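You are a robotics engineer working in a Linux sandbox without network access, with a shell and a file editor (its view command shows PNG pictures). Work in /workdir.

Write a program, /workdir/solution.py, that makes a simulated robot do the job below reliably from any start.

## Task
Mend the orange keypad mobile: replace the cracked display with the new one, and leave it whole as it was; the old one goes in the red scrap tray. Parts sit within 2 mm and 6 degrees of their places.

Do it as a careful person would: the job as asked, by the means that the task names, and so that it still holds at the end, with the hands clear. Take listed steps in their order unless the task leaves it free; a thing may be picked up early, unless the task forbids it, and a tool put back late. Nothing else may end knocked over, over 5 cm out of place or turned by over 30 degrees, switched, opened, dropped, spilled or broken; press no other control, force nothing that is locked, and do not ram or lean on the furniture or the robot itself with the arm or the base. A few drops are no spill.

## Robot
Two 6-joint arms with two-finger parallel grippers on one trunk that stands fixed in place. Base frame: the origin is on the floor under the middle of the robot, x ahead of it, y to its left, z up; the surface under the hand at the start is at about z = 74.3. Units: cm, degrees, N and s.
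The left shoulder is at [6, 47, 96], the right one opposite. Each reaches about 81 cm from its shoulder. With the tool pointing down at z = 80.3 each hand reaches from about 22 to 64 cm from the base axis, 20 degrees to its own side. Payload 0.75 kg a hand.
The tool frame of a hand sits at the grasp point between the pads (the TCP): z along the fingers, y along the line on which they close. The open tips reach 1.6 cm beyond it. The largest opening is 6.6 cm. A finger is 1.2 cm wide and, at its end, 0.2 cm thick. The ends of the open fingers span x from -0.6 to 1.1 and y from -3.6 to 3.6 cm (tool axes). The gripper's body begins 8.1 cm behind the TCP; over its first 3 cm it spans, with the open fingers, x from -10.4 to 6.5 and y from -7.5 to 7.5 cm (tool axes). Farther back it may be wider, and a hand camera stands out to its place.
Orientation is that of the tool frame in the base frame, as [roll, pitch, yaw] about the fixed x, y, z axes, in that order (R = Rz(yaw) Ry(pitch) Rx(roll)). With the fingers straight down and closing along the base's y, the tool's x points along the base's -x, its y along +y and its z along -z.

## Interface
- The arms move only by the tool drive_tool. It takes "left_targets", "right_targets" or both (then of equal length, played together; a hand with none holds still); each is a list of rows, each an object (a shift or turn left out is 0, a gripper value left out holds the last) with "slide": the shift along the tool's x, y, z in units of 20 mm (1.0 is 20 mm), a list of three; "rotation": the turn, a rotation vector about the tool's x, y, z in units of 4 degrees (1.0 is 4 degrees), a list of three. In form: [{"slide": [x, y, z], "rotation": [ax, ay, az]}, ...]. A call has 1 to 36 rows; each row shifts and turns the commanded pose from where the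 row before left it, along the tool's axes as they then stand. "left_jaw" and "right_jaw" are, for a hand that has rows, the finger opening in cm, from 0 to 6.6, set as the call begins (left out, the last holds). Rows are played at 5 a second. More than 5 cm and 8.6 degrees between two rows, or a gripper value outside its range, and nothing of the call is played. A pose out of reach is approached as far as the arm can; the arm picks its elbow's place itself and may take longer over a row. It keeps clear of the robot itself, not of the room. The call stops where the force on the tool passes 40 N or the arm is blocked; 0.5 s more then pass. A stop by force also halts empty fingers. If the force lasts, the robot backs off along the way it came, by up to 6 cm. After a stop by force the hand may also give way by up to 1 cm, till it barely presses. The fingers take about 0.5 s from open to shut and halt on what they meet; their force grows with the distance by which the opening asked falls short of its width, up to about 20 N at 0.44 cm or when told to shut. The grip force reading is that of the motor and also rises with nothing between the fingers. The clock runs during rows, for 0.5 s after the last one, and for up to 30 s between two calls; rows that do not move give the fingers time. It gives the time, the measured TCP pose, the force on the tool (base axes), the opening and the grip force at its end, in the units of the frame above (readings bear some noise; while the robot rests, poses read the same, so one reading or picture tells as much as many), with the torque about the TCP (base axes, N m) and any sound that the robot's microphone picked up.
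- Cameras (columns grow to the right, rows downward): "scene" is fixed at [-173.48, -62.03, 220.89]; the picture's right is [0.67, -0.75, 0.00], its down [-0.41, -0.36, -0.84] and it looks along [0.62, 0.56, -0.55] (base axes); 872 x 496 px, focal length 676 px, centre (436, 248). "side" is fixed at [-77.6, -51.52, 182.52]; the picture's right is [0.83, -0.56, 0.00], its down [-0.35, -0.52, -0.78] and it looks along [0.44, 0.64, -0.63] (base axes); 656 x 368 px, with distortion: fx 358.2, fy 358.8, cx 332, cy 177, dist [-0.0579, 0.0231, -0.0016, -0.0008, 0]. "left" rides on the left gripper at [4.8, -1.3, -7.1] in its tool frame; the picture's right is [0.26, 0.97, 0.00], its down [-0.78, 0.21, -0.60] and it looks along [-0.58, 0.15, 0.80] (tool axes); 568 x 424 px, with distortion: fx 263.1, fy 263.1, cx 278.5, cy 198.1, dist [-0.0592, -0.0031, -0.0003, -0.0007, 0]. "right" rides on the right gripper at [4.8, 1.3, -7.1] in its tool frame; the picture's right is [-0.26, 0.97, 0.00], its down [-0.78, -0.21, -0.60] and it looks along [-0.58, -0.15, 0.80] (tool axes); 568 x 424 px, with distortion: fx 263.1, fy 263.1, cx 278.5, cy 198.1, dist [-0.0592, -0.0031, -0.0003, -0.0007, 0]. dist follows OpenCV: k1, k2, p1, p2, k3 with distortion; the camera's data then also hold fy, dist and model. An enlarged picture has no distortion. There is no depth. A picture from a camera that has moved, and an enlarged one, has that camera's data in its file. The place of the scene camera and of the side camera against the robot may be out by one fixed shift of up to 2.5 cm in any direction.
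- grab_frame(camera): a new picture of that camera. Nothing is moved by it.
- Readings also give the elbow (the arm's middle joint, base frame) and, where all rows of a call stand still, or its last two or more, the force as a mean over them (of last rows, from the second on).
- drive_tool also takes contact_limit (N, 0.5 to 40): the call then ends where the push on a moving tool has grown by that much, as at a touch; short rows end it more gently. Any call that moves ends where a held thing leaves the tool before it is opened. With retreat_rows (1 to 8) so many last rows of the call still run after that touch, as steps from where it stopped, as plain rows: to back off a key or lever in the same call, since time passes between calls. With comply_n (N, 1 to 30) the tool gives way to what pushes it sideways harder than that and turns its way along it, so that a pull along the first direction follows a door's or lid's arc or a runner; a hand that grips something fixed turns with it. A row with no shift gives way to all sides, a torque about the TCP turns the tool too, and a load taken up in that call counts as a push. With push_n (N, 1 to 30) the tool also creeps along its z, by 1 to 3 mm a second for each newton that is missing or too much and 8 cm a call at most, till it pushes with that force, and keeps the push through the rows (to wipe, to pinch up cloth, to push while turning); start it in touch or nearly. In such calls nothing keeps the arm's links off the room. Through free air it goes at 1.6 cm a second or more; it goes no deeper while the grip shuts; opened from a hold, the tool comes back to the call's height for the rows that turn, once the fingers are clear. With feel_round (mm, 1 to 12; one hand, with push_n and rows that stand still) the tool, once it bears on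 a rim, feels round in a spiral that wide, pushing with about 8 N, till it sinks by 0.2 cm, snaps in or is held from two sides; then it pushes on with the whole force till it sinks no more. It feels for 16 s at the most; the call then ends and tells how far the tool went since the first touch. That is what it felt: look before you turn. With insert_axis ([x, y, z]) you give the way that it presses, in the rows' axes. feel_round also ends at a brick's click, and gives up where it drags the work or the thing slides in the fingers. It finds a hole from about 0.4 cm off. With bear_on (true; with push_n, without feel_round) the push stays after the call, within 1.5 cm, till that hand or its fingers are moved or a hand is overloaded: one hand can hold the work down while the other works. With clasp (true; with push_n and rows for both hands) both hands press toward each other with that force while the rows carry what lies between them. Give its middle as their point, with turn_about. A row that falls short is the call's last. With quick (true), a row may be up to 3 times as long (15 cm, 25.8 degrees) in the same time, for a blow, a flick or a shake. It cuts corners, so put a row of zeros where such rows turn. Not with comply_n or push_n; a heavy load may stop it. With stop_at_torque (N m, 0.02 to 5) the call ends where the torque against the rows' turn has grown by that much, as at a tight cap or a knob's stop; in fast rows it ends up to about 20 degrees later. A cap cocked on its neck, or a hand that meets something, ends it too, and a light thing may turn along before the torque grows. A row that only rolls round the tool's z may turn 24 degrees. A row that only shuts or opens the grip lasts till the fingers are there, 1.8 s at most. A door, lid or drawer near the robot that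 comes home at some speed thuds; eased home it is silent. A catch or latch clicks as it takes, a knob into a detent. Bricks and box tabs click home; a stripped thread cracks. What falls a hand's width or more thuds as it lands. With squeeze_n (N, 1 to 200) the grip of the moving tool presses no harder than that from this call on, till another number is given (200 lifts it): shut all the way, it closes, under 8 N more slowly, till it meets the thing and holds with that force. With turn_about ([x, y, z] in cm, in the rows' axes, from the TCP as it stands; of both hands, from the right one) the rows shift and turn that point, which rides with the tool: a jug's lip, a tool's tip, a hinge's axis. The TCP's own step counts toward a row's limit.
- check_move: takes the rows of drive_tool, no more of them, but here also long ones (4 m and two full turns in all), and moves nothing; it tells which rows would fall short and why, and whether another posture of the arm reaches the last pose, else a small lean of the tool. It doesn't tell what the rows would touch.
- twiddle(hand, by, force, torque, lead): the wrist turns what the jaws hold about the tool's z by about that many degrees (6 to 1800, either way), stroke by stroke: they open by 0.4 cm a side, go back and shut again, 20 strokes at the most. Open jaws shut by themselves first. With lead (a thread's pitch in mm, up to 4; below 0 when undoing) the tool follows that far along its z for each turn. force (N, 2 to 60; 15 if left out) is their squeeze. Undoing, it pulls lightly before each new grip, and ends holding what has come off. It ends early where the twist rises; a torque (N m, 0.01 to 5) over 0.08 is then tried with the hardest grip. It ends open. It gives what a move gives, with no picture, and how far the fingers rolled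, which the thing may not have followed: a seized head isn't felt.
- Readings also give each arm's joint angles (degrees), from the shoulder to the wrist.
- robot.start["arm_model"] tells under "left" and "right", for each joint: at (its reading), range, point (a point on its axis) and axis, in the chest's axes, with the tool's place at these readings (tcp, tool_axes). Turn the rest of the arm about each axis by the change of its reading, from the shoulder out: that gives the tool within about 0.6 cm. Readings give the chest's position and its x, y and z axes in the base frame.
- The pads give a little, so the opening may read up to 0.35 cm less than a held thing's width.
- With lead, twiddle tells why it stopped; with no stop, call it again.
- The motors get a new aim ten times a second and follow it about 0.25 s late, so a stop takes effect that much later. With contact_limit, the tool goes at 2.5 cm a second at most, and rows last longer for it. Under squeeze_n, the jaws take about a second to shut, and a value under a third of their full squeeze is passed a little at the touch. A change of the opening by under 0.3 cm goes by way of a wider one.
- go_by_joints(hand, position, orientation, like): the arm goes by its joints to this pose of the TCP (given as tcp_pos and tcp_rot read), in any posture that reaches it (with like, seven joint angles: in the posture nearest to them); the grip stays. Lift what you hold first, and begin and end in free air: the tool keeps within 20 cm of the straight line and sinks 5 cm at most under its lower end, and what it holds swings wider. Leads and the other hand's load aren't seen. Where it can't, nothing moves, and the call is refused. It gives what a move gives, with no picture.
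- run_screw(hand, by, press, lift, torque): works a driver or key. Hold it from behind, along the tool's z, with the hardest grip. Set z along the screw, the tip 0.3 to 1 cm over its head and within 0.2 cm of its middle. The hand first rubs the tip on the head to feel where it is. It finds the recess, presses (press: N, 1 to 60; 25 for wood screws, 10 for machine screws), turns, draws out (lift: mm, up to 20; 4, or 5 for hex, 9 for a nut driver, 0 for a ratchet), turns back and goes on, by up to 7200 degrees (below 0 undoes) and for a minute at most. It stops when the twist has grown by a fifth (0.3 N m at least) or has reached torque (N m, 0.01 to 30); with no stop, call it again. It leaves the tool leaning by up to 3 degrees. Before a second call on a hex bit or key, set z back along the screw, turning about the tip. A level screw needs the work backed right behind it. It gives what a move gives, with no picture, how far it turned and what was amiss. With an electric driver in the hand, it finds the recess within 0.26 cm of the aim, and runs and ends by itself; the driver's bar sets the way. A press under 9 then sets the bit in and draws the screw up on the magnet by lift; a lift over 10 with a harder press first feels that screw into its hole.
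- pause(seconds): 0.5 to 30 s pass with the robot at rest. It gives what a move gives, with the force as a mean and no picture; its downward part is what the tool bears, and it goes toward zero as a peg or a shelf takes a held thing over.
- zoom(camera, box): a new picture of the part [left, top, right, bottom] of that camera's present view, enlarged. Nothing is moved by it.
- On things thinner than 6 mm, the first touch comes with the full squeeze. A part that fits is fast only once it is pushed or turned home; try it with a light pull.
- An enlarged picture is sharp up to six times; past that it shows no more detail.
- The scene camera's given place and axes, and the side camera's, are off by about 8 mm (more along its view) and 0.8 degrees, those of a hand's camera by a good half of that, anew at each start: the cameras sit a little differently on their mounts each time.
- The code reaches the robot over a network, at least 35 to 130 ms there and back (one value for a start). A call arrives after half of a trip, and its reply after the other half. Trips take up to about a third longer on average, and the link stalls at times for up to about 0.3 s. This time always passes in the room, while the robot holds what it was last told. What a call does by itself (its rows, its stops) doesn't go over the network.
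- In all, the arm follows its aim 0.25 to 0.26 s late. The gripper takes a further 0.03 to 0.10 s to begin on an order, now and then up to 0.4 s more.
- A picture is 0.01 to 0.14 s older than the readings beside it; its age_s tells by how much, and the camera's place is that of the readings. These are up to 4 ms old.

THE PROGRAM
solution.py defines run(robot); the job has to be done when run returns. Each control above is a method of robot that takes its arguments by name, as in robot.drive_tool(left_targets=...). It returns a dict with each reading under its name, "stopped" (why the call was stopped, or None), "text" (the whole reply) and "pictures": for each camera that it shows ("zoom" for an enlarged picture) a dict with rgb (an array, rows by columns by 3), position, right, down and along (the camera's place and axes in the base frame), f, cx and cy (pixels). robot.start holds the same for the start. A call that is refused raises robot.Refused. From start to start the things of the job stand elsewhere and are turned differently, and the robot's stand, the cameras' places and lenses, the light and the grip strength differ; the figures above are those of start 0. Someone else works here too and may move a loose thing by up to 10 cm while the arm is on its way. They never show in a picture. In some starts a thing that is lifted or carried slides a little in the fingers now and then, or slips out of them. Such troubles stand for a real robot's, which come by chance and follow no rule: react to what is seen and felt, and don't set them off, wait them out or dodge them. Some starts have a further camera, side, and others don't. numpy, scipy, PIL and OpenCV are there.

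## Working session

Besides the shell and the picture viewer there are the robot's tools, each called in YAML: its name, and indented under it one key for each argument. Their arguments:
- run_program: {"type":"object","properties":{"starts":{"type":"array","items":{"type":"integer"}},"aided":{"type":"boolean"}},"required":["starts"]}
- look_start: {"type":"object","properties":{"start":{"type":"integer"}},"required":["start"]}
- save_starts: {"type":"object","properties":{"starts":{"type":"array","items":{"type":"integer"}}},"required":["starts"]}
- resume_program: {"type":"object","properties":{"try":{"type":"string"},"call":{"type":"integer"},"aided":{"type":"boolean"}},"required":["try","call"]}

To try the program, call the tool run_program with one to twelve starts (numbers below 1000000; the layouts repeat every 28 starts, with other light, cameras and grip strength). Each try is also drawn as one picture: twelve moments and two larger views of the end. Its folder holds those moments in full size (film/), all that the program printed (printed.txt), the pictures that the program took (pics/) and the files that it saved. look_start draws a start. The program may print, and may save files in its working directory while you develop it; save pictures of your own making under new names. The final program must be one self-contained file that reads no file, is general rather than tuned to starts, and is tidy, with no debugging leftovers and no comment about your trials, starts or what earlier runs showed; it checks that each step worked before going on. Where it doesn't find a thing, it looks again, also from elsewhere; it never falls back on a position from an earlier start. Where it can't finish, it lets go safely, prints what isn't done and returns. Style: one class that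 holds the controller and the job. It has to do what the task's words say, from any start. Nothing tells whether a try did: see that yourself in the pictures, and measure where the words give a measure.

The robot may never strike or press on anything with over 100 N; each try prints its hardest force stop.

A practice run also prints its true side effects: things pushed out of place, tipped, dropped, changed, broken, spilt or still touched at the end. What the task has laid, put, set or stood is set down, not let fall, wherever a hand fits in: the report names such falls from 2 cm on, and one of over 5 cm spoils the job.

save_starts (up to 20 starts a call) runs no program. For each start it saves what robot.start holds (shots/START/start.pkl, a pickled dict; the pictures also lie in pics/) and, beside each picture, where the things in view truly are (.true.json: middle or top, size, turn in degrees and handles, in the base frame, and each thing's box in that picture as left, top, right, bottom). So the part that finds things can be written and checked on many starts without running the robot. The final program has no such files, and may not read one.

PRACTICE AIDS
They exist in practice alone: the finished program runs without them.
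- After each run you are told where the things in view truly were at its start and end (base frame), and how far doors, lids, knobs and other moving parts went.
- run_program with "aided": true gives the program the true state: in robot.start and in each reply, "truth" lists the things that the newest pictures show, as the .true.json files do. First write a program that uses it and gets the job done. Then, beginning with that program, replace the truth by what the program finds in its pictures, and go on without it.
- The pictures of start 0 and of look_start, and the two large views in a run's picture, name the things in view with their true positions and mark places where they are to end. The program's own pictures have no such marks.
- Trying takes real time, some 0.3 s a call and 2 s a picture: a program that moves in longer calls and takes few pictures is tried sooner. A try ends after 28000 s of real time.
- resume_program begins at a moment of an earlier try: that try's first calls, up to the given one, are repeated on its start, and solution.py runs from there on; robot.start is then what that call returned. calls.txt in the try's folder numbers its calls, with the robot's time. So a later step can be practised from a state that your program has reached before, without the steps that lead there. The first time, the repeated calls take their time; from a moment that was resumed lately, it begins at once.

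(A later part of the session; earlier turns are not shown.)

```bash
cd /workdir && ls && wc -l src/*.py && cat build.sh && cat src/x_drop.py
```

```text
__pycache__
b.sh
before.txt
build.sh
d7.pkl
dev
fing.py
fits7.pkl
lay.py
lg.sh
m.png
m2.png
mk.sh
mont.py
mv.py
off.sh
pics
plot.py
rep.py
runs
shots
sm.py
solution.py
src
start0
t.py
top.py
v.sh
w.sh
   649 src/1_base.py
  1084 src/2_class.py
    98 src/dev.py
    50 src/off.py
    25 src/x_drop.py
    19 src/x_hold.py
     4 src/x_survey.py
  1929 total
# sh build.sh [final | extra.py]
if [ "$1" = final ]; then cat src/1_base.py src/2_class.py > solution.py; else cat src/1_base.py src/2_class.py src/dev.py $1 > solution.py; fi
python3 -m py_compile solution.py

import random
class Drop(Dev):
    """lets each part fall once or twice at a random place of its way"""
    def __init__(s,robot):
        s.rng=random.Random(int(abs(robot.start['left_tcp_pos'][0])*1000)+SEED); s.dropped={}; s.carrying=False; super().__init__(robot)
    def carry(s,arm,goal):
        s.carrying=True
        try: super().carry(arm,goal)
        finally: s.carrying=False
    def play(s,arm,commands,opening=None):
        part=arm.held
        if s.carrying and part and len(commands)>4 and s.dropped.get(part.name,0)<1 and s.rng.random()<0.55:
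            s.dropped[part.name]=s.dropped.get(part.name,0)+1
            k=s.rng.randrange(1,len(commands)-1)
            super().play(arm,commands[:k]); L('  DROP',part.name,untwist(part.T)); arm.held=None; T=part.T
            super().play(arm,commands[k:k+1],arm.gripped+0.5); arm.hold=s.command(arm,arm.q); s.relax(arm,None,2); s.relax(arm,0.0001,2)
            s.take_aim(arm); s.lose(part,'was dropped')
        super().play(arm,commands,opening)
SEED=0
def run(robot):
    S=Drop(robot)
    try: S.work()
    except Exception: print(traceback.format_exc())
    finally: S.dump()
```

```bash
cd /workdir && cat src/1_base.py
```

```text
"""Mends the keypad mobile: takes it apart, swaps the cracked display for the new one and closes it again.

Lengths are in cm, angles in degrees, poses are 4x4 matrices. The work is done in the jig's frame: its origin is the
middle of the jig's top, x points to the phone's camera end and z up. A part's origin is the middle of its foot.
"""
from contextlib import suppress
from types import SimpleNamespace as Record

import cv2
import numpy as np
from numpy.linalg import inv, norm
from scipy.fft import irfft2, rfft2
from scipy.spatial.transform import Rotation


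# ---------------------------------------------------------------- poses

def pose(rotation=None, position=(0, 0, 0)):
    T = np.eye(4)
    T[:3, 3] = position
    if rotation is not None:
        T[:3, :3] = rotation
    return T


def rotation_by(vector):
    return cv2.Rodrigues(np.radians(np.asarray(vector, float)))[0]


def shift(x=0.0, y=0.0, z=0.0):
    return pose(None, (x, y, z))


def turn(x=0.0, y=0.0, z=0.0):
    return pose(rotation_by((x, y, z)))


def apply(T, points):
    return np.asarray(points, float) @ np.swapaxes(T[..., :3, :3], -1, -2) + (T[..., None, :3, 3] if T.ndim > 2
                                                                              else T[:3, 3])


def twist(x):
    return pose(rotation_by(x[3:]), x[:3])


def untwist(T):
    return np.r_[T[:3, 3], np.degrees(Rotation.from_matrix(T[:3, :3]).as_rotvec())]


def gap(A, B):
    """Shift and turn from pose A to pose B, in the frame that both are given in."""
    return untwist(pose(B[:3, :3] @ A[:3, :3].T, B[:3, 3] - A[:3, 3]))


def between(A, B, share):
    step = gap(A, B) * share
    return pose(rotation_by(step[3:]) @ A[:3, :3], A[:3, 3] + step[:3])


def heading(T):
    return np.degrees(np.arctan2(T[1, 0], T[0, 0]))


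def slope(T):
    return np.degrees(np.arccos(np.clip(T[2, 2], -1, 1)))


def levelled(T, z):
    return shift(T[0, 3], T[1, 3], z) @ turn(z=heading(T))


def unit(v):
    return v / np.maximum(norm(v, axis=-1, keepdims=True), 1e-9)


# ---------------------------------------------------------------- what the things look like

# Each colour with the share by which its brightness varies.
COLOURS = {
    'mat': ((80, 130, 168), .25), 'wall': ((80, 115, 145), .4), 'metal': ((170, 165, 163), .35),
    'red': ((170, 44, 42), .3), 'orange': ((250, 136, 62), .15), 'stripe': ((203, 102, 46), .03),
    'black': ((42, 40, 42), .3), 'dark': ((80, 81, 82), .25), 'shade': ((58, 58, 60), .45),
    'grey': ((145, 145, 148), .12), 'yellow': ((250, 195, 50), .2), 'lens': ((80, 72, 62), .3),
    'white': ((215, 216, 210), .12), 'key': ((146, 149, 140), .05), 'sheet': ((145, 141, 130), .12),
    'green': ((54, 170, 78), .15), 'navy': ((45, 70, 108), .25), 'flex': ((215, 132, 50), .2),
    'gold': ((160, 122, 42), .55), 'glass': ((30, 40, 95), .5), 'cell': ((48, 108, 74), .2), 'pad': ((185, 146, 60), .3),
}
COLOUR_INDEX = {name: i for i, name in enumerate(COLOURS)}
RGB = np.array([rgb for rgb, _ in COLOURS.values()], np.float32)
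SPREAD = np.array([spread for _, spread in COLOURS.values()], np.float32)
GLOSSY = np.isin(list(COLOURS), ['red', 'orange', 'stripe', 'yellow', 'green', 'flex', 'gold', 'cell', 'pad'])


def contrast_tables(ceiling):
    """For each pair of colours, clipped at a ceiling: the channel weights that best tell them apart, and how well."""
    rgb = np.minimum(RGB, ceiling)
    varying = SPREAD[:, None] * RGB * (RGB < ceiling)
    variance = varying[:, :, None] * varying[:, None]
    step = rgb[:, None] - rgb
    w = np.linalg.solve(14 ** 2 * np.eye(3) + variance[:, None] + variance, step[..., None])[..., 0]
    power = np.maximum((w * step).sum(-1), 1e-6)
    return np.float32(w / power[..., None]), np.sqrt(power)


def block(colour, x, y, z, corner=0.05, bevel=0.0, edges='t', side=None):
    """A box. Its top (t) and bottom (b) outlines, short of its rounded corners, are looked for in pictures."""
    return Record(colour=colour, side=side or colour, lo=np.array([x[0], y[0], z[0]], float),
                  hi=np.array([x[1], y[1], z[1]], float), round=False, corner=corner, bevel=bevel, edges=edges)


def patch(colour, x, y, z, edges='t'):
    return block(colour, x, y, (z - 0.01, z + 0.003), 0.02, edges=edges)


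def disc(colour, x, y, z, rx, ry=None, edges='t'):
    solid = patch(colour, (x - rx, x + rx), (y - (ry or rx), y + (ry or rx)), z, edges)
    solid.round = True
    return solid


def pair(near, far):
    return [(near, far), (-far, -near)]


def outline(solid, up, step):
    """Points along the top or bottom outline of a solid, each with its direction."""
    middle, half = (solid.lo + solid.hi) / 2, (solid.hi - solid.lo) / 2
    middle[2] += up * (half[2] - solid.bevel)
    if solid.round:
        count = max(4, int(1.5 * np.pi * (half[0] + half[1]) / step))
        for a in np.linspace(0, 2 * np.pi, count, endpoint=False):
            yield middle + half * (np.cos(a), np.sin(a), 0), half * (-np.sin(a), np.cos(a), 0)
        return
    for axis in (0, 1):
        length = max(half[axis] - solid.corner - 0.04, 0)
        count = max(1, round(2 * length / step))
        along, across = np.eye(3)[axis], np.eye(3)[1 - axis]
        for t in ((np.arange(count) + 0.5) / count * 2 - 1) * length:
            for sign in (1, -1):
                yield middle + along * t + across * sign * (half[1 - axis] - solid.bevel), np.cross([0, 0, sign], across)


def shape(solids, step=0.2):
    edges = [(point, direction, up, solid.bevel, i) for i, solid in enumerate(solids)
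             for up in (1 if face == 't' else -1 for face in solid.edges)
             for point, direction in outline(solid, up, step)]
    points, directions, ups, bevels, owners = map(np.array, zip(*edges))
    directions = unit(directions)
    lo, hi = np.array([s.lo for s in solids]), np.array([s.hi for s in solids])
    return Record(lo=lo, hi=hi, round=np.array([s.round for s in solids]), low=lo.min(0), high=hi.max(0),
                  colour=np.array([[COLOUR_INDEX[s.colour], COLOUR_INDEX[s.side]] for s in solids]),
                  points=points, directions=directions, bevels=bevels, owners=owners,
                  outward=np.cross(directions, [0, 0, 1.0]) + ups[:, None] * [0, 0, 1.0])


def box_corners(lo, hi):
    return np.array([(x, y, z) for x in (lo[0], hi[0]) for y in (lo[1], hi[1]) for z in (lo[2], hi[2])])


def display(face, marks):
    return shape([block('white', (-2.6, 2.6), (-2.1, 2.1), (0, 0.54), edges='tb'),
                  patch(face, (-2.49, 2.49), (-1.99, 1.99), 0.55, '' if face == 'white' else 't'),
                  patch('flex', (-2.6, -0.8), (-1, 1), 0.56), patch('dark', (-1.28, -0.93), (-0.78, 0.78), 0.6)] + marks)


MAT = -2.0
JIG = shape(
    [block('mat', (-60, 60), (-60, 60), (MAT - 1, MAT), edges=''),
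     block('wall', (-8.79, 8.79), (-3.79, 3.79), (MAT, -0.06), edges=''),
     block('metal', (-8.8, 8.8), (-3.8, 3.8), (-0.06, 0), 0.5), disc('yellow', -4, -3.3, 0.04, 0.39)]
    + [block('red', x, (-2.2, 2.2), (0, 0.7), 0.1, 0.08) for x in pair(6.63, 7.59)]
    + [block('red', x, y, (0, 0.45), 0.1, 0.08) for x in pair(5.2, 6.2) for y in pair(2.7, 3.2)]
    # The phone's front shell and keypad, which stay in the jig.
    + [block('dark', (-6.6, 6.6), (-2.7, 2.7), (0.12, 0.3), 0.45, 0.08, 'b'),
       block('dark', (-6.6, -2.5), (-2.7, 2.7), (0.3, 0.9), 0.45),
       block('dark', (-2.5, 0.57), (-2.25, 2.25), (0.3, 0.9), edges=''),
       block('dark', (5.83, 6.6), (-2.7, 2.7), (0.3, 0.9), 0.45), patch('white', (-5.73, 0.3), (-2.12, 2.12), 0.9)]
    + [block('dark', (5, 6.1), y, (0.3, 0.9)) for y in pair(2.13, 2.7)]
    + [disc('key', -5.18 + 0.958 * i, y, 0.905, 0.3, 0.42) for i in range(6) for y in (-1.26, 0, 1.26)])
BOARD = shape(
    [block('navy', (-6.23, 6.23), (-2.37, 2.37), (0, 0.1)), block('metal', (0.32, 2.12), (-1.56, 1.56), (0.1, 0.42))]
    + [patch('pad', (-0.7, -0.28), (y - 0.14, y + 0.14), 0.14) for y in (-0.2, -0.7, -1.2)])
FRAME = shape(
    [block('grey', (-6.15, 6.15), y, (0.67, 1.13), 0) for y in pair(2.1, 2.7)]
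    + [block('grey', x, (-2.25, 2.25), (0.67, 1.15), 0) for x in pair(5.9, 6.6)]
    + [block('grey', x, (-2.1, 2.1), (0.67, 1.15), side='shade')
       for x in ((-5.95, -5.53), (-0.15, 0.23), (2.21, 2.6), (4.17, 4.57), (5.83, 5.95))]
    + [block('grey', x, y, (0.67, 1.15), side='shade')
       for x, half in (((-5.55, -0.1), 2.03), ((0.18, 2.25), 1.64), ((2.56, 4.2), 1.53), ((4.53, 5.87), 0.63))
       for y in pair(half, 2.12)]
    + [block('grey', x, (-2.7, 2.7), (0.57, 1.14), edges='') for x in pair(5.9, 6.45)]
    + [block('grey', (-2.45, 4.95), y, (0, 0.67), edges='b') for y in pair(2.4, 2.7)]
    + [block('grey', x, (-2.4, 2.4), (1.15, 1.42), edges='') for x in pair(6.0, 6.3)])
BATTERY = shape([block('cell', (-2.69, 2.62), (-2, 2), (0.3, 1.0), 0.1, 0.05),
                 patch('white', (1.65, 2.53), (-1.92, 1.92), 1.08)], 0.13)
SPEAKER = shape([block('dark', (-0.77, 0.77), (-1.52, 1.52), (0.3, 0.97), bevel=0.03),
                 disc('white', 0.01, 0, 1.07, 0.55, 1.17), disc('dark', 0.01, 0, 1.1, 0.35, 0.885)], 0.15)
CAMERA = shape([block('gold', (-0.595, 0.595), (-0.595, 0.595), (0.3, 0.9)),
                disc('shade', 0, 0, 1.0, 0.415), disc('glass', 0, 0, 1.02, 0.211)], 0.08)
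COVER = shape(
    [block('orange', (-6.6, 6.6), (-2.7, 2.7), (0.05, 0.9), 0.45, 0.08, 'tb'), disc('lens', 5.2, 0, 0.92, 0.55)]
    + [patch('stripe', (-5.29 + 0.54 * k, -5.07 + 0.54 * k), (-1.66, 1.66), 0.91) for k in range(10)]
    + [disc('lens', x, y, 0.9, 0.1, edges='') for x in (2.93, 3.35, 3.77) for y in np.arange(-2.5, 3) * 0.51])
TRAY_FLOOR = 0.4
TRAY = shape([block('red', (-5.4, 5.4), (-4.4, 4.4), (0, TRAY_FLOOR), edges='')]
             + [block('red', x, (-4.7, 4.7), (0, 2.4), 1.0) for x in pair(5.2, 5.75)]
             + [block('red', (-5.7, 5.7), y, (0, 2.4), 1.0) for y in pair(4.2, 4.75)], 0.3)


def kind(title, form, seat=(0, 0, 0), rim=0.0, low=0.0, width=0.0, along=(0,), others=(), symmetry=360, clicks=0):
    """A thing of the job.

    rim: how far over its seat it rests when it misses it. low: the lowest that a fingertip goes over its foot.
    width, along: the grip across it and the places along it where the fingers have room in the phone.
    others: grips (x, y, turn, width) for outside the phone. clicks: how many catches hold once it is home.
    """
    grips = [(x, 0, 0, width, True) for x in along] + [(*grip, False) for grip in others]
    return Record(title=title, shape=form, seat=shift(*seat), rim=rim, low=low, grips=grips, symmetry=symmetry,
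                  clicks=clicks)


OFF_CENTRE = [(x, 0, 0, 5.4) for x in (-1.5, 1.5, -3, 3, -4.5, 4.5)]
DISPLAY = dict(seat=(3.2, 0, 0.3), rim=0.6, low=0.04, width=4.2, along=(-0.4, 0, -1.0),
               others=[(0.6, 0, 0, 4.2), (1.2, 0, 0, 4.2)] + [(0, y, 90, 5.2) for y in (0, -1.2, 1.2)])
KINDS = {
    'cover': kind('back cover', COVER, (0, 0, 1.5), 0.25, 0.27, 5.4, others=OFF_CENTRE, clicks=2),
    'battery': kind('battery', BATTERY, (-2.82, 0, 1), 0.5, 0.56, 4.0, (0, -0.8, 0.8), [(0, 0, 90, 5.36)]),
    'speaker': kind('speaker', SPEAKER, (3.38, 0, 1), 0.5, 0.54, 3.0, others=[(0, 0, 90, 1.54)], symmetry=180),
    'camera': kind('camera module', CAMERA, (5.2, 0, 1), 0.5, 0.54, 1.2, (-0.08,), [(0, 0, 90, 1.2)], symmetry=90),
    'frame': kind('middle frame', FRAME, (0, 0, 0.33), 0.7, 0.47, 5.4, others=OFF_CENTRE, clicks=1),
    'board': kind('main board', BOARD, (0, 0, 0.9), 0.4, 0.1, 3.08, (1.2,), [(1.22, 0, 90, 1.78)]),
    'old': kind('cracked display', display('sheet', []), **DISPLAY),
    'new': kind('new display', display('white', [disc('green', 1.3, 0.1, 0.56, 0.7)]), **DISPLAY),
    'tray': kind('scrap tray', TRAY, symmetry=180),
}
STACK = ['cover', 'battery', 'speaker', 'camera', 'frame', 'board']
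# What has to be out of the phone before a part can be taken out or put in, from the top down.
ABOVE = {'old': STACK, 'new': STACK, 'board': STACK[:5], 'frame': STACK[:4], 'camera': STACK[:1], 'speaker': STACK[:1],
         'battery': STACK[:1], 'cover': [], 'tray': []}
# How far frame and cover stand over their seats till their catches hold.
PROUD = 0.17


# ---------------------------------------------------------------- pictures

def lens_of(shot):
    axes = np.array([shot['right'], shot['down'], shot['along']]).T
    return Record(f=np.array([shot['f'], shot.get('fy', shot['f'])]), c=np.array([shot['cx'], shot['cy']]) - 0.5,
                  k=np.array(shot.get('dist', [0] * 5), float), size=np.array(shot['rgb'].shape[1::-1]),
                  given=pose(Rotation.from_matrix(axes).as_matrix(), shot['position']))


def bluish(rgb):
    return (rgb[..., 2] > 1.3 * rgb[..., 0]) & (rgb[..., 1] > 1.12 * rgb[..., 0]) & (rgb[..., 2] > 45)


def picture(shot, gain=(1, 1, 1), scene=()):
    """A picture, balanced so that the mat has its known colour; by the given gain where little mat shows."""
    pic = lens_of(shot)
    rgb = shot['rgb'].astype(np.float32)
    uv = np.stack(np.meshgrid(*(np.arange(0.0, n, 6) for n in pic.size)), -1).reshape(-1, 2)
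    coarse = rgb[::6, ::6].reshape(-1, 3)
    mat = coarse[bluish(coarse) & (cast(scene, rays(pic, uv))[1] <= COLOUR_INDEX['mat'])]
    pic.gain = RGB[COLOUR_INDEX['mat']] / np.median(mat, axis=0) if len(mat) > 200 else np.float32(gain)
    pic.rgb, pic.ceiling = rgb * pic.gain, 247 * pic.gain
    pic.contrast, pic.quality = contrast_tables(pic.ceiling)
    pic.hidden = np.zeros(rgb.shape[:2], np.uint8)
    return pic


def project(lens, X):
    z = np.maximum(X[..., 2], 1e-3)
    x, y, k = X[..., 0] / z, X[..., 1] / z, lens.k
    r2 = np.minimum(x * x + y * y, 3.0)
    radial = 1 + r2 * (k[0] + r2 * k[1])
    return np.stack([x * radial + 2 * k[2] * x * y + k[3] * (r2 + 2 * x * x),
                     y * radial + 2 * k[3] * x * y + k[2] * (r2 + 2 * y * y)], -1) * lens.f + lens.c


def rays(lens, uv):
    d = np.concatenate([(uv - lens.c) / lens.f, np.ones(uv.shape[:-1] + (1,))], -1)
    for _ in range(6 if lens.k.any() else 0):
        d[..., :2] += (uv - project(lens, d)) / lens.f
    return d


def sample(image, uv):
    uv = uv.astype(np.float32)
    return cv2.remap(image, uv[..., 0], uv[..., 1], cv2.INTER_LINEAR, borderMode=cv2.BORDER_REPLICATE)


def in_view(pic, uv):
    at = np.clip(uv, 0, pic.size - 1).round().astype(int)
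    return (uv > 4).all(-1) & (uv < pic.size - 5).all(-1) & (pic.hidden[at[..., 1], at[..., 0]] == 0)


def likeness(pic, rgb, colour):
    """From 0 to 1: how well pixels of a picture match a colour (one index, or one for each pixel)."""
    # Glare can make the main board as bright as the mat, but its blue stays the more violet one.
    red, green, blue = np.moveaxis(rgb, -1, 0)
    violet = np.clip(((red + blue) / 2 - green) / 4, 0, 1) * np.clip((blue - red) / 15 - 1, 0, 1)
    mean, glossy = RGB[colour], GLOSSY[colour]
    length, tint = norm(mean, axis=-1), mean - mean.mean(-1, keepdims=True)
    rgb = np.where(rgb > pic.ceiling, np.maximum(rgb, mean), rgb)
    glare = rgb.mean(-1) - mean.mean(-1) * (rgb * tint).sum(-1) / ((tint ** 2).sum(-1) + 1)
< truncated lines 307-369 >
...:, 2] ** 2)
    X, direction, owner, uv = X[ok], direction[ok], owner[ok], uv[ok]
    tangent = unit(project(pic, X + 0.01 * direction) - uv)
    normal = np.c_[-tangent[:, 1], tangent[:, 0]]
    flanks = (uv[:, None] + normal[:, None] * [[-1.6], [1.6]]).reshape(-1, 2)
    depth, colour, member, solid = (a.reshape(-1, 2) for a in cast(scene, rays(pic, flanks)))
    own = (member == owner[:, :1]) & (solid == owner[:, 1:]) & (np.abs(depth - X[:, 2:]) < 0.5)
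    ok = own.any(1) & ~(~own & (depth < X[:, 2:] - 0.25)).any(1) & (colour.min(1) >= 0)
    ok &= pic.quality[colour[:, 1], colour[:, 0]] > 1.3
    # The outline of a thing in front must not be taken for an edge that runs close beside it.
    others = [member for k, member in enumerate(scene) if k not in moving and member[0] is not JIG]
    beside = (uv[:, None] + normal[:, None] * [[-7], [7]]).reshape(-1, 2)
    ok &= cast(others, rays(pic, beside))[0].reshape(-1, 2).min(1) > X[:, 2] - 0.8
    return Record(X=X[ok], direction=direction[ok], uv=uv[ok], normal=normal[ok], tangent=tangent[ok],
                  weights=pic.contrast[colour[ok, 1], colour[ok, 0]])


def edge_offsets(pic, edges, reach):
    """For each expected edge point: how many pixels off the edge lies, whether it was found, and its contrast."""
    steps = np.arange(-reach - 2, reach + 2.01, 0.5)
    uv = edges.uv[:, None] + edges.normal[:, None] * steps[:, None]
    profile = sum(sample(pic.rgb, uv + edges.tangent[:, None] * s) for s in (-1, 0, 1)) / 3
    profile = (profile * edges.weights[:, None]).sum(2)
    rise = (profile[:, 8:] - profile[:, :-8]) * 0.3 + (profile[:, 6:-2] - profile[:, 2:-6]) * 0.7
    steps, inner = steps[5:-5], rise[:, 1:-1]
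    peak = (inner >= rise[:, :-2]) & (inner > rise[:, 2:]) & (inner > 0.16)
    score = np.where(peak, np.minimum(inner, 0.9) * np.exp(-0.7 * (steps / reach) ** 2), 0)
    best, i = score.argmax(1), np.arange(len(score))
    a, b, c = rise[i, best], rise[i, best + 1], rise[i, best + 2]
    return steps[best] + 0.25 * (a - c) / np.minimum(a - 2 * b + c, -1e-6), score[i, best] > 0, b


def edge_jacobian(pic, edges, T):
    """Pixels along each edge's normal for 1 cm or 1 degree of the frame T."""
    lever = edges.X - T[:3, 3]
    motions = [T[:3, i] for i in range(3)] + [np.cross(T[:3, i], lever) * np.pi / 180 for i in range(3)]
    return np.stack([((project(pic, edges.X + 1e-3 * m) - edges.uv) * edges.normal).sum(1) * 1e3 for m in motions], 1)


def refine(pic, scene, moving, start, sigma, reaches=(6, 4, 2), traced=None):
    """Fits the frame with which the scene's moving members go to the picture's edges, from start and within sigma.

    The edges are those of the traced members, or of all that move. They are good to a pixel, or to 0.3 mm at best.
    """
    prior = np.diag(1 / np.asarray(sigma, float) ** 2)
    fit = nothing = Record(T=start, share=0.0, count=0, covariance=inv(prior))
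    for reach in reaches:
        edges = visible_edges(pic, moved(scene, moving, fit.T @ inv(start)), traced or moving)
        if len(edges.X) < 8:
            return nothing
        grain = max(1, 0.03 * pic.f[0] / np.median(edges.X[:, 2]))
        offsets, found, strength = edge_offsets(pic, edges, round(reach * grain))
        offsets, J = offsets / grain, edge_jacobian(pic, edges, fit.T) / grain
        so_far, x = untwist(inv(start) @ fit.T), np.zeros(6)
        for scale in (reach, reach / 2, max(reach / 4, 0.6), max(reach / 5, 0.6)):
            w = found * np.minimum(strength, 0.7) / (1 + ((offsets - J @ x) / scale) ** 2) ** 2
            information = J.T @ (J * w[:, None]) + prior
            x = np.linalg.solve(information, J.T @ (w * offsets) - prior @ so_far)
        good = found & (np.abs(offsets - J @ x) < 1.0)
        fit = Record(T=fit.T @ twist(x), share=good.mean(), count=int(good.sum()),
                     covariance=inv(information - 0.98 * prior))
    return fit


def search(pic, scene, moving, start, span, turns=(0,)):
    """The shift (up to span along the frame's x and y) and turn about its z with the most contrast on the edges."""
    edges = visible_edges(pic, scene, moving)
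    if len(edges.X) < 8:
        return start
    some = np.linspace(0, len(edges.X) - 1, min(len(edges.X), 260)).astype(int)
    points, directions = apply(inv(start), edges.X[some]), edges.direction[some] @ start[:3, :3]
    scale = pic.f[0] / np.median(edges.X[:, 2])
    blur = float(np.clip(span * scale / 9, 1.2, 5.0))
    image, step = cv2.GaussianBlur(pic.rgb, (0, 0), blur * 0.6), blur * 1.2 / scale
    steps = np.arange(-np.ceil(span / step), np.ceil(span / step) + 1) * step
    shifts = np.stack(np.meshgrid(steps, steps, [0.0]), -1).reshape(-1, 3)
    best = (-np.inf, start)
    for angle in turns:
        R = rotation_by((0, 0, angle))
        turned = points @ R.T
        uv = project(pic, apply(start, turned[None] + shifts[:, None]))
        tangent = unit(project(pic, apply(start, turned + 0.01 * directions @ R.T)) - project(pic, apply(start, turned)))
        normal = np.c_[-tangent[:, 1], tangent[:, 0]] * blur
        rise = ((sample(image, uv + normal) - sample(image, uv - normal)) * edges.weights[some]).sum(2)
        score = np.clip(rise, -0.1, 0.5).mean(1)
        if score.max() > best[0]:
            best = (score.max(), start @ pose(R, shifts[score.argmax()]))
    return best[1]


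def agreement(pic, scene, k):
    """How much better the picture's colours fit the scene with member k than without it, from -1 to 1."""
    form, T = scene[k]
    box = project(pic, apply(T, box_corners(form.low, form.high)))
    lo, hi = np.clip(box.min(0), 0, pic.size), np.clip(box.max(0), 0, pic.size)
    uv = np.stack(np.meshgrid(*(np.linspace(a, b, 44) for a, b in zip(lo, hi))), -1).reshape(-1, 2)
    uv = uv[in_view(pic, uv)]
    directions = rays(pic, uv)
    depth, colour, _, _ = cast([scene[k]], directions)
    depth_behind, behind, _, _ = cast(scene[:k] + scene[k + 1:], directions)
    shows = (colour >= 0) & (depth < depth_behind + 0.3)
    if shows.sum() < 30:
        return 0.0
    rgb = sample(pic.rgb, uv[shows][None])[0]
    return float((likeness(pic, rgb, colour[shows]) - likeness(pic, rgb, behind[shows])).mean())


# ---------------------------------------------------------------- maps of the bench, seen from above

CELL = 0.25
MAP_ORIGIN = np.array([-36.0, -32.0])
MAP = np.stack(np.meshgrid(np.arange(-36, 36, CELL), np.arange(-32, 28, CELL), [0.0]), -1)[:, :, 0]


def cells(points):
    """Map rows and columns of points."""
    at = np.clip(((points[..., :2] - MAP_ORIGIN) / CELL).round().astype(int), 0, np.array(MAP.shape[1::-1]) - 1)
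    return at[..., 1], at[..., 0]


def disk(radius):
    return cv2.getStructuringElement(cv2.MORPH_ELLIPSE, (2 * round(radius / CELL) + 1,) * 2)


def grown(image, margin):
    return cv2.dilate(image, disk(margin))


def height_map(members):
    heights = np.full(MAP.shape[:2], MAT, np.float32)
    solids = [apply(T, box_corners(lo, hi)) for form, T in members for lo, hi in zip(form.lo, form.hi)
              if hi[2] - lo[2] > 0.05]
    for corners in sorted(solids, key=lambda c: c[:, 2].max()):
        polygon = cv2.convexHull(((corners[:, :2] - MAP_ORIGIN) / CELL * 16).round().astype(np.int32))
        cv2.fillConvexPoly(heights, polygon, float(corners[:, 2].max()), shift=4)
    return heights


def stamp(form, angle):
    """The colour of a shape from straight above, turned by angle, on map cells round its origin (-1: none)."""
    reach = np.ceil(norm(form.high[:2]) / CELL)
    steps = np.arange(-reach, reach + 1) * CELL
    grid = np.stack(np.meshgrid(steps, steps, [500.0]), -1).reshape(-1, 3)
    from_above = shift(z=500) @ turn(x=180) @ turn(z=angle)
    return cast([(form, from_above)], grid * [1, -1, 1] / 500)[1].reshape(len(steps), -1)


def sightings(pic, view, scene, thing, levels):
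    """Likely poses of a thing that is not part of the scene, best first. levels: (height, weight of each map cell)."""
    form, size = thing.shape, MAP.shape[:2]
    uv = np.stack(np.meshgrid(*(np.arange(0.5, n, 2) for n in pic.size)), -1)
    rgb = sample(pic.rgb, uv)
    explained = likeness(pic, rgb, cast(scene, rays(pic, uv).reshape(-1, 3))[1].reshape(uv.shape[:2]))
    colours = np.unique(form.colour[:, 0])
    gains = [(likeness(pic, rgb, c) - explained) * in_view(pic, uv) for c in colours]
    spectra, too_wide = [], disk(form.high[:2].min() + 1)
    for z, _ in levels:
        X = apply(view, MAP + (0, 0, z + form.high[2] * 0.8))
        at = project(pic, X)
        seen = in_view(pic, at) & (X[..., 2] > 0.6 * norm(X, axis=-1))
        maps = [sample(gain, (at - 0.5) / 2) * seen for gain in gains]
        spectra.append(rfft2([m - cv2.morphologyEx(np.maximum(m, 0), cv2.MORPH_OPEN, too_wide) for m in maps]))
    found = []
    for angle in range(0, thing.symmetry, 10):
        labels = stamp(form, angle)
        masks = rfft2(np.float32([labels == c for c in colours]) / np.float32((labels >= 0).sum()), size).conj()
        for (z, weight), spectrum in zip(levels, spectra):
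            score = np.float32(np.roll(irfft2((spectrum * masks).sum(0), size), len(labels) // 2, (0, 1)) * weight)
            for _ in range(2):
                row, column = np.unravel_index(score.argmax(), size)
                found.append((score[row, column], shift(*MAP[row, column, :2], z) @ turn(z=angle)))
                cv2.circle(score, (int(column), int(row)), len(labels) // 2, 0, -1)
    found.sort(key=lambda entry: -entry[0])
    best = []
    for score, T in found:
        if score > max(0.15, 0.5 * found[0][0]) and all(norm(T[:2, 3] - other[:2, 3]) > 1.5 for other in best):
            best.append(T)
    return best[:3]


# ---------------------------------------------------------------- the arm and its hand

TIP = shift(z=1.6)
# Joints: waist, upper arm from the vertical, elbow bend, forearm roll, wrist pitch, tool roll.
FRICTION = np.array([0.18, 0.95, 0.5, 0.27, 0.33, 0.18])


def about(axis, angle):
    """Rotation matrices about the y (1) or z (2) axis, for any array of angles."""
    c, s = np.cos(np.radians(angle)), np.sin(np.radians(angle))
    i, j = (axis + 1) % 3, (axis + 2) % 3
    R = np.zeros(np.shape(angle) + (3, 3))
    R[..., axis, axis], R[..., i, i], R[..., j, j], R[..., j, i], R[..., i, j] = 1, c, c, s, -s
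    return R


def forward(arm, q):
    upper = about(2, q[0]) @ about(1, q[1])
    lower = upper @ about(1, q[2])
    tool = lower @ about(2, q[3]) @ about(1, q[4]) @ about(2, q[5])
    return pose(tool, arm.shoulder + arm.links @ [upper[:, 2], lower[:, 2], tool[:, 2]])


def inverse(arm, T):
    """Joints for one tool pose or an array of them; the elbow comes out straight where it is out of reach."""
    upper, lower, hand = arm.links
    x, y, z = np.moveaxis(T[..., :3, 3] - hand * T[..., :3, 2] - arm.shoulder, -1, 0)
    bend = np.arccos(np.clip((x * x + y * y + z * z - upper ** 2 - lower ** 2) / (2 * upper * lower), -1, 1))
    lean = np.arctan2(np.hypot(x, y), z) - np.arctan2(lower * np.sin(bend), upper + lower * np.cos(bend))
    waist = np.arctan2(y, x)
    W = np.swapaxes(about(2, np.degrees(waist)) @ about(1, np.degrees(lean + bend)), -1, -2) @ T[..., :3, :3]
    return np.degrees(np.stack([waist, lean, bend, np.arctan2(W[..., 1, 2], W[..., 0, 2]),
                                np.arccos(np.clip(W[..., 2, 2], -1, 1)), np.arctan2(W[..., 2, 1], -W[..., 2, 0])], -1))


def sag(q):
    """By how much the joints must be told to stand higher than wanted, for the arm's own weight."""
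    upper, lower = np.sin(np.radians([q[1], q[1] + q[2]]))
    return np.array([0, -0.88 * upper - 0.47 * lower, -0.47 * lower, 0, -0.15, 0])


def hand_pose(direction, lean):
    """Fingers down, the camera on the side that direction names, and the tips swung toward that side by lean."""
    return turn(z=direction) @ turn(y=-lean) @ turn(x=180)


def finger_points(opening):
    return np.array([(x, side * (opening / 2 + y), -d) for d in (0, 0.6, 1.2, 2, 3, 4.5) for side in (1, -1)
                     for x in np.linspace(-0.5 - 0.35 * d, 0.5 + 0.21 * d, 3) for y in (0.1 * d, 0.21 + 0.42 * d)])


HAND_BODY = np.array([(x, y, -9.7) for x in np.linspace(-10.4, 6.5, 7) for y in np.linspace(-7.5, 7.5, 7)])


def finger_edges(opening):
    """Points and directions along the outline of the fingers' ends, in the fingertips' frame."""
    points, directions = [], []
    for side in (1, -1):
        for a, b in (((0.49, 0, 0), (-0.49, 0, 0)), ((1.12, 1.47, -3), (0.49, 0.21, 0)),
                     ((-0.49, 0, 0), (-1.55, 0.3, -3))):
            a, b = ((np.array(p) + (0, opening / 2, 0)) * (1, side, 1) for p in (a, b))
            points += [a + (b - a) * u for u in np.linspace(0.1, 0.9, 13)]
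            directions += [unit(b - a) * side] * 13
    return np.array(points), np.array(directions)


def finger_mask(pic, mount, opening):
    end = [(0.49, 0, 0), (-0.49, 0, 0), (0.49, 0.21, 0), (-0.49, 0.21, 0)]
    waist = [(1.4, 2.0, -4.2), (1.4, 0.38, -4.2), (-1.95, 0.38, -4.2), (-1.95, 2.0, -4.2)]
    root = [(x, y, z) for x, z in ((2.1, -5.6), (2.65, -6.4), (2.7, -8), (-3.3, -8)) for y in (0.66, 2.95)]
    mask = np.zeros(pic.size[::-1], np.uint8)
    for side in (1, -1):
        for hull in (end + waist, waist + root):
            X = apply(inv(mount), (np.array(hull) + (0, opening / 2, 0)) * (1, side, 1))
            X[:, 2] = np.maximum(X[:, 2], 0.8)
            cv2.fillConvexPoly(mask, cv2.convexHull(np.clip(project(pic, X), -4000, 4000).round().astype(np.int32)), 1)
    return cv2.dilate(mask, np.ones((7, 7), np.uint8))


def fit_mount(mount, shots):
    """The camera's place against the fingertips, from (picture, opening) pairs, and the share of edges that fit."""
    mount = mount.copy()
    for reach in (45, 25, 12, 6, 3, 3):
        rows, offsets, view = [], [], inv(mount)
        for pic, opening in shots:
            points, directions = finger_edges(opening)
            X = apply(view, points)
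            uv = project(pic, X)
            tangent = unit(project(pic, X + 0.01 * directions @ view[:3, :3].T) - uv)
            edges = Record(X=X, uv=uv, tangent=tangent, normal=np.c_[-tangent[:, 1], tangent[:, 0]],
                           weights=np.tile(pic.contrast[COLOUR_INDEX['mat'], COLOUR_INDEX['black']], (len(X), 1)))
            offset, found, _ = edge_offsets(pic, edges, reach)
            found &= ((uv > 3) & (uv < pic.size - 4)).all(1)
            rows.append(edge_jacobian(pic, edges, view)[found, :3])
            offsets.append(offset[found])
        J, offsets, x = np.vstack(rows), np.concatenate(offsets), np.zeros(3)
        for scale in (reach, reach / 2, reach / 4, reach / 4):
            w = 1 / (1 + ((offsets - J @ x) / scale) ** 2) ** 2
            x = np.linalg.solve(J.T @ (J * w[:, None]) + np.eye(3), J.T @ (w * offsets))
        mount[:3, 3] -= x
    return mount, np.sum(np.abs(offsets - J @ x) < 1.2) / (len(shots) * len(X))
```

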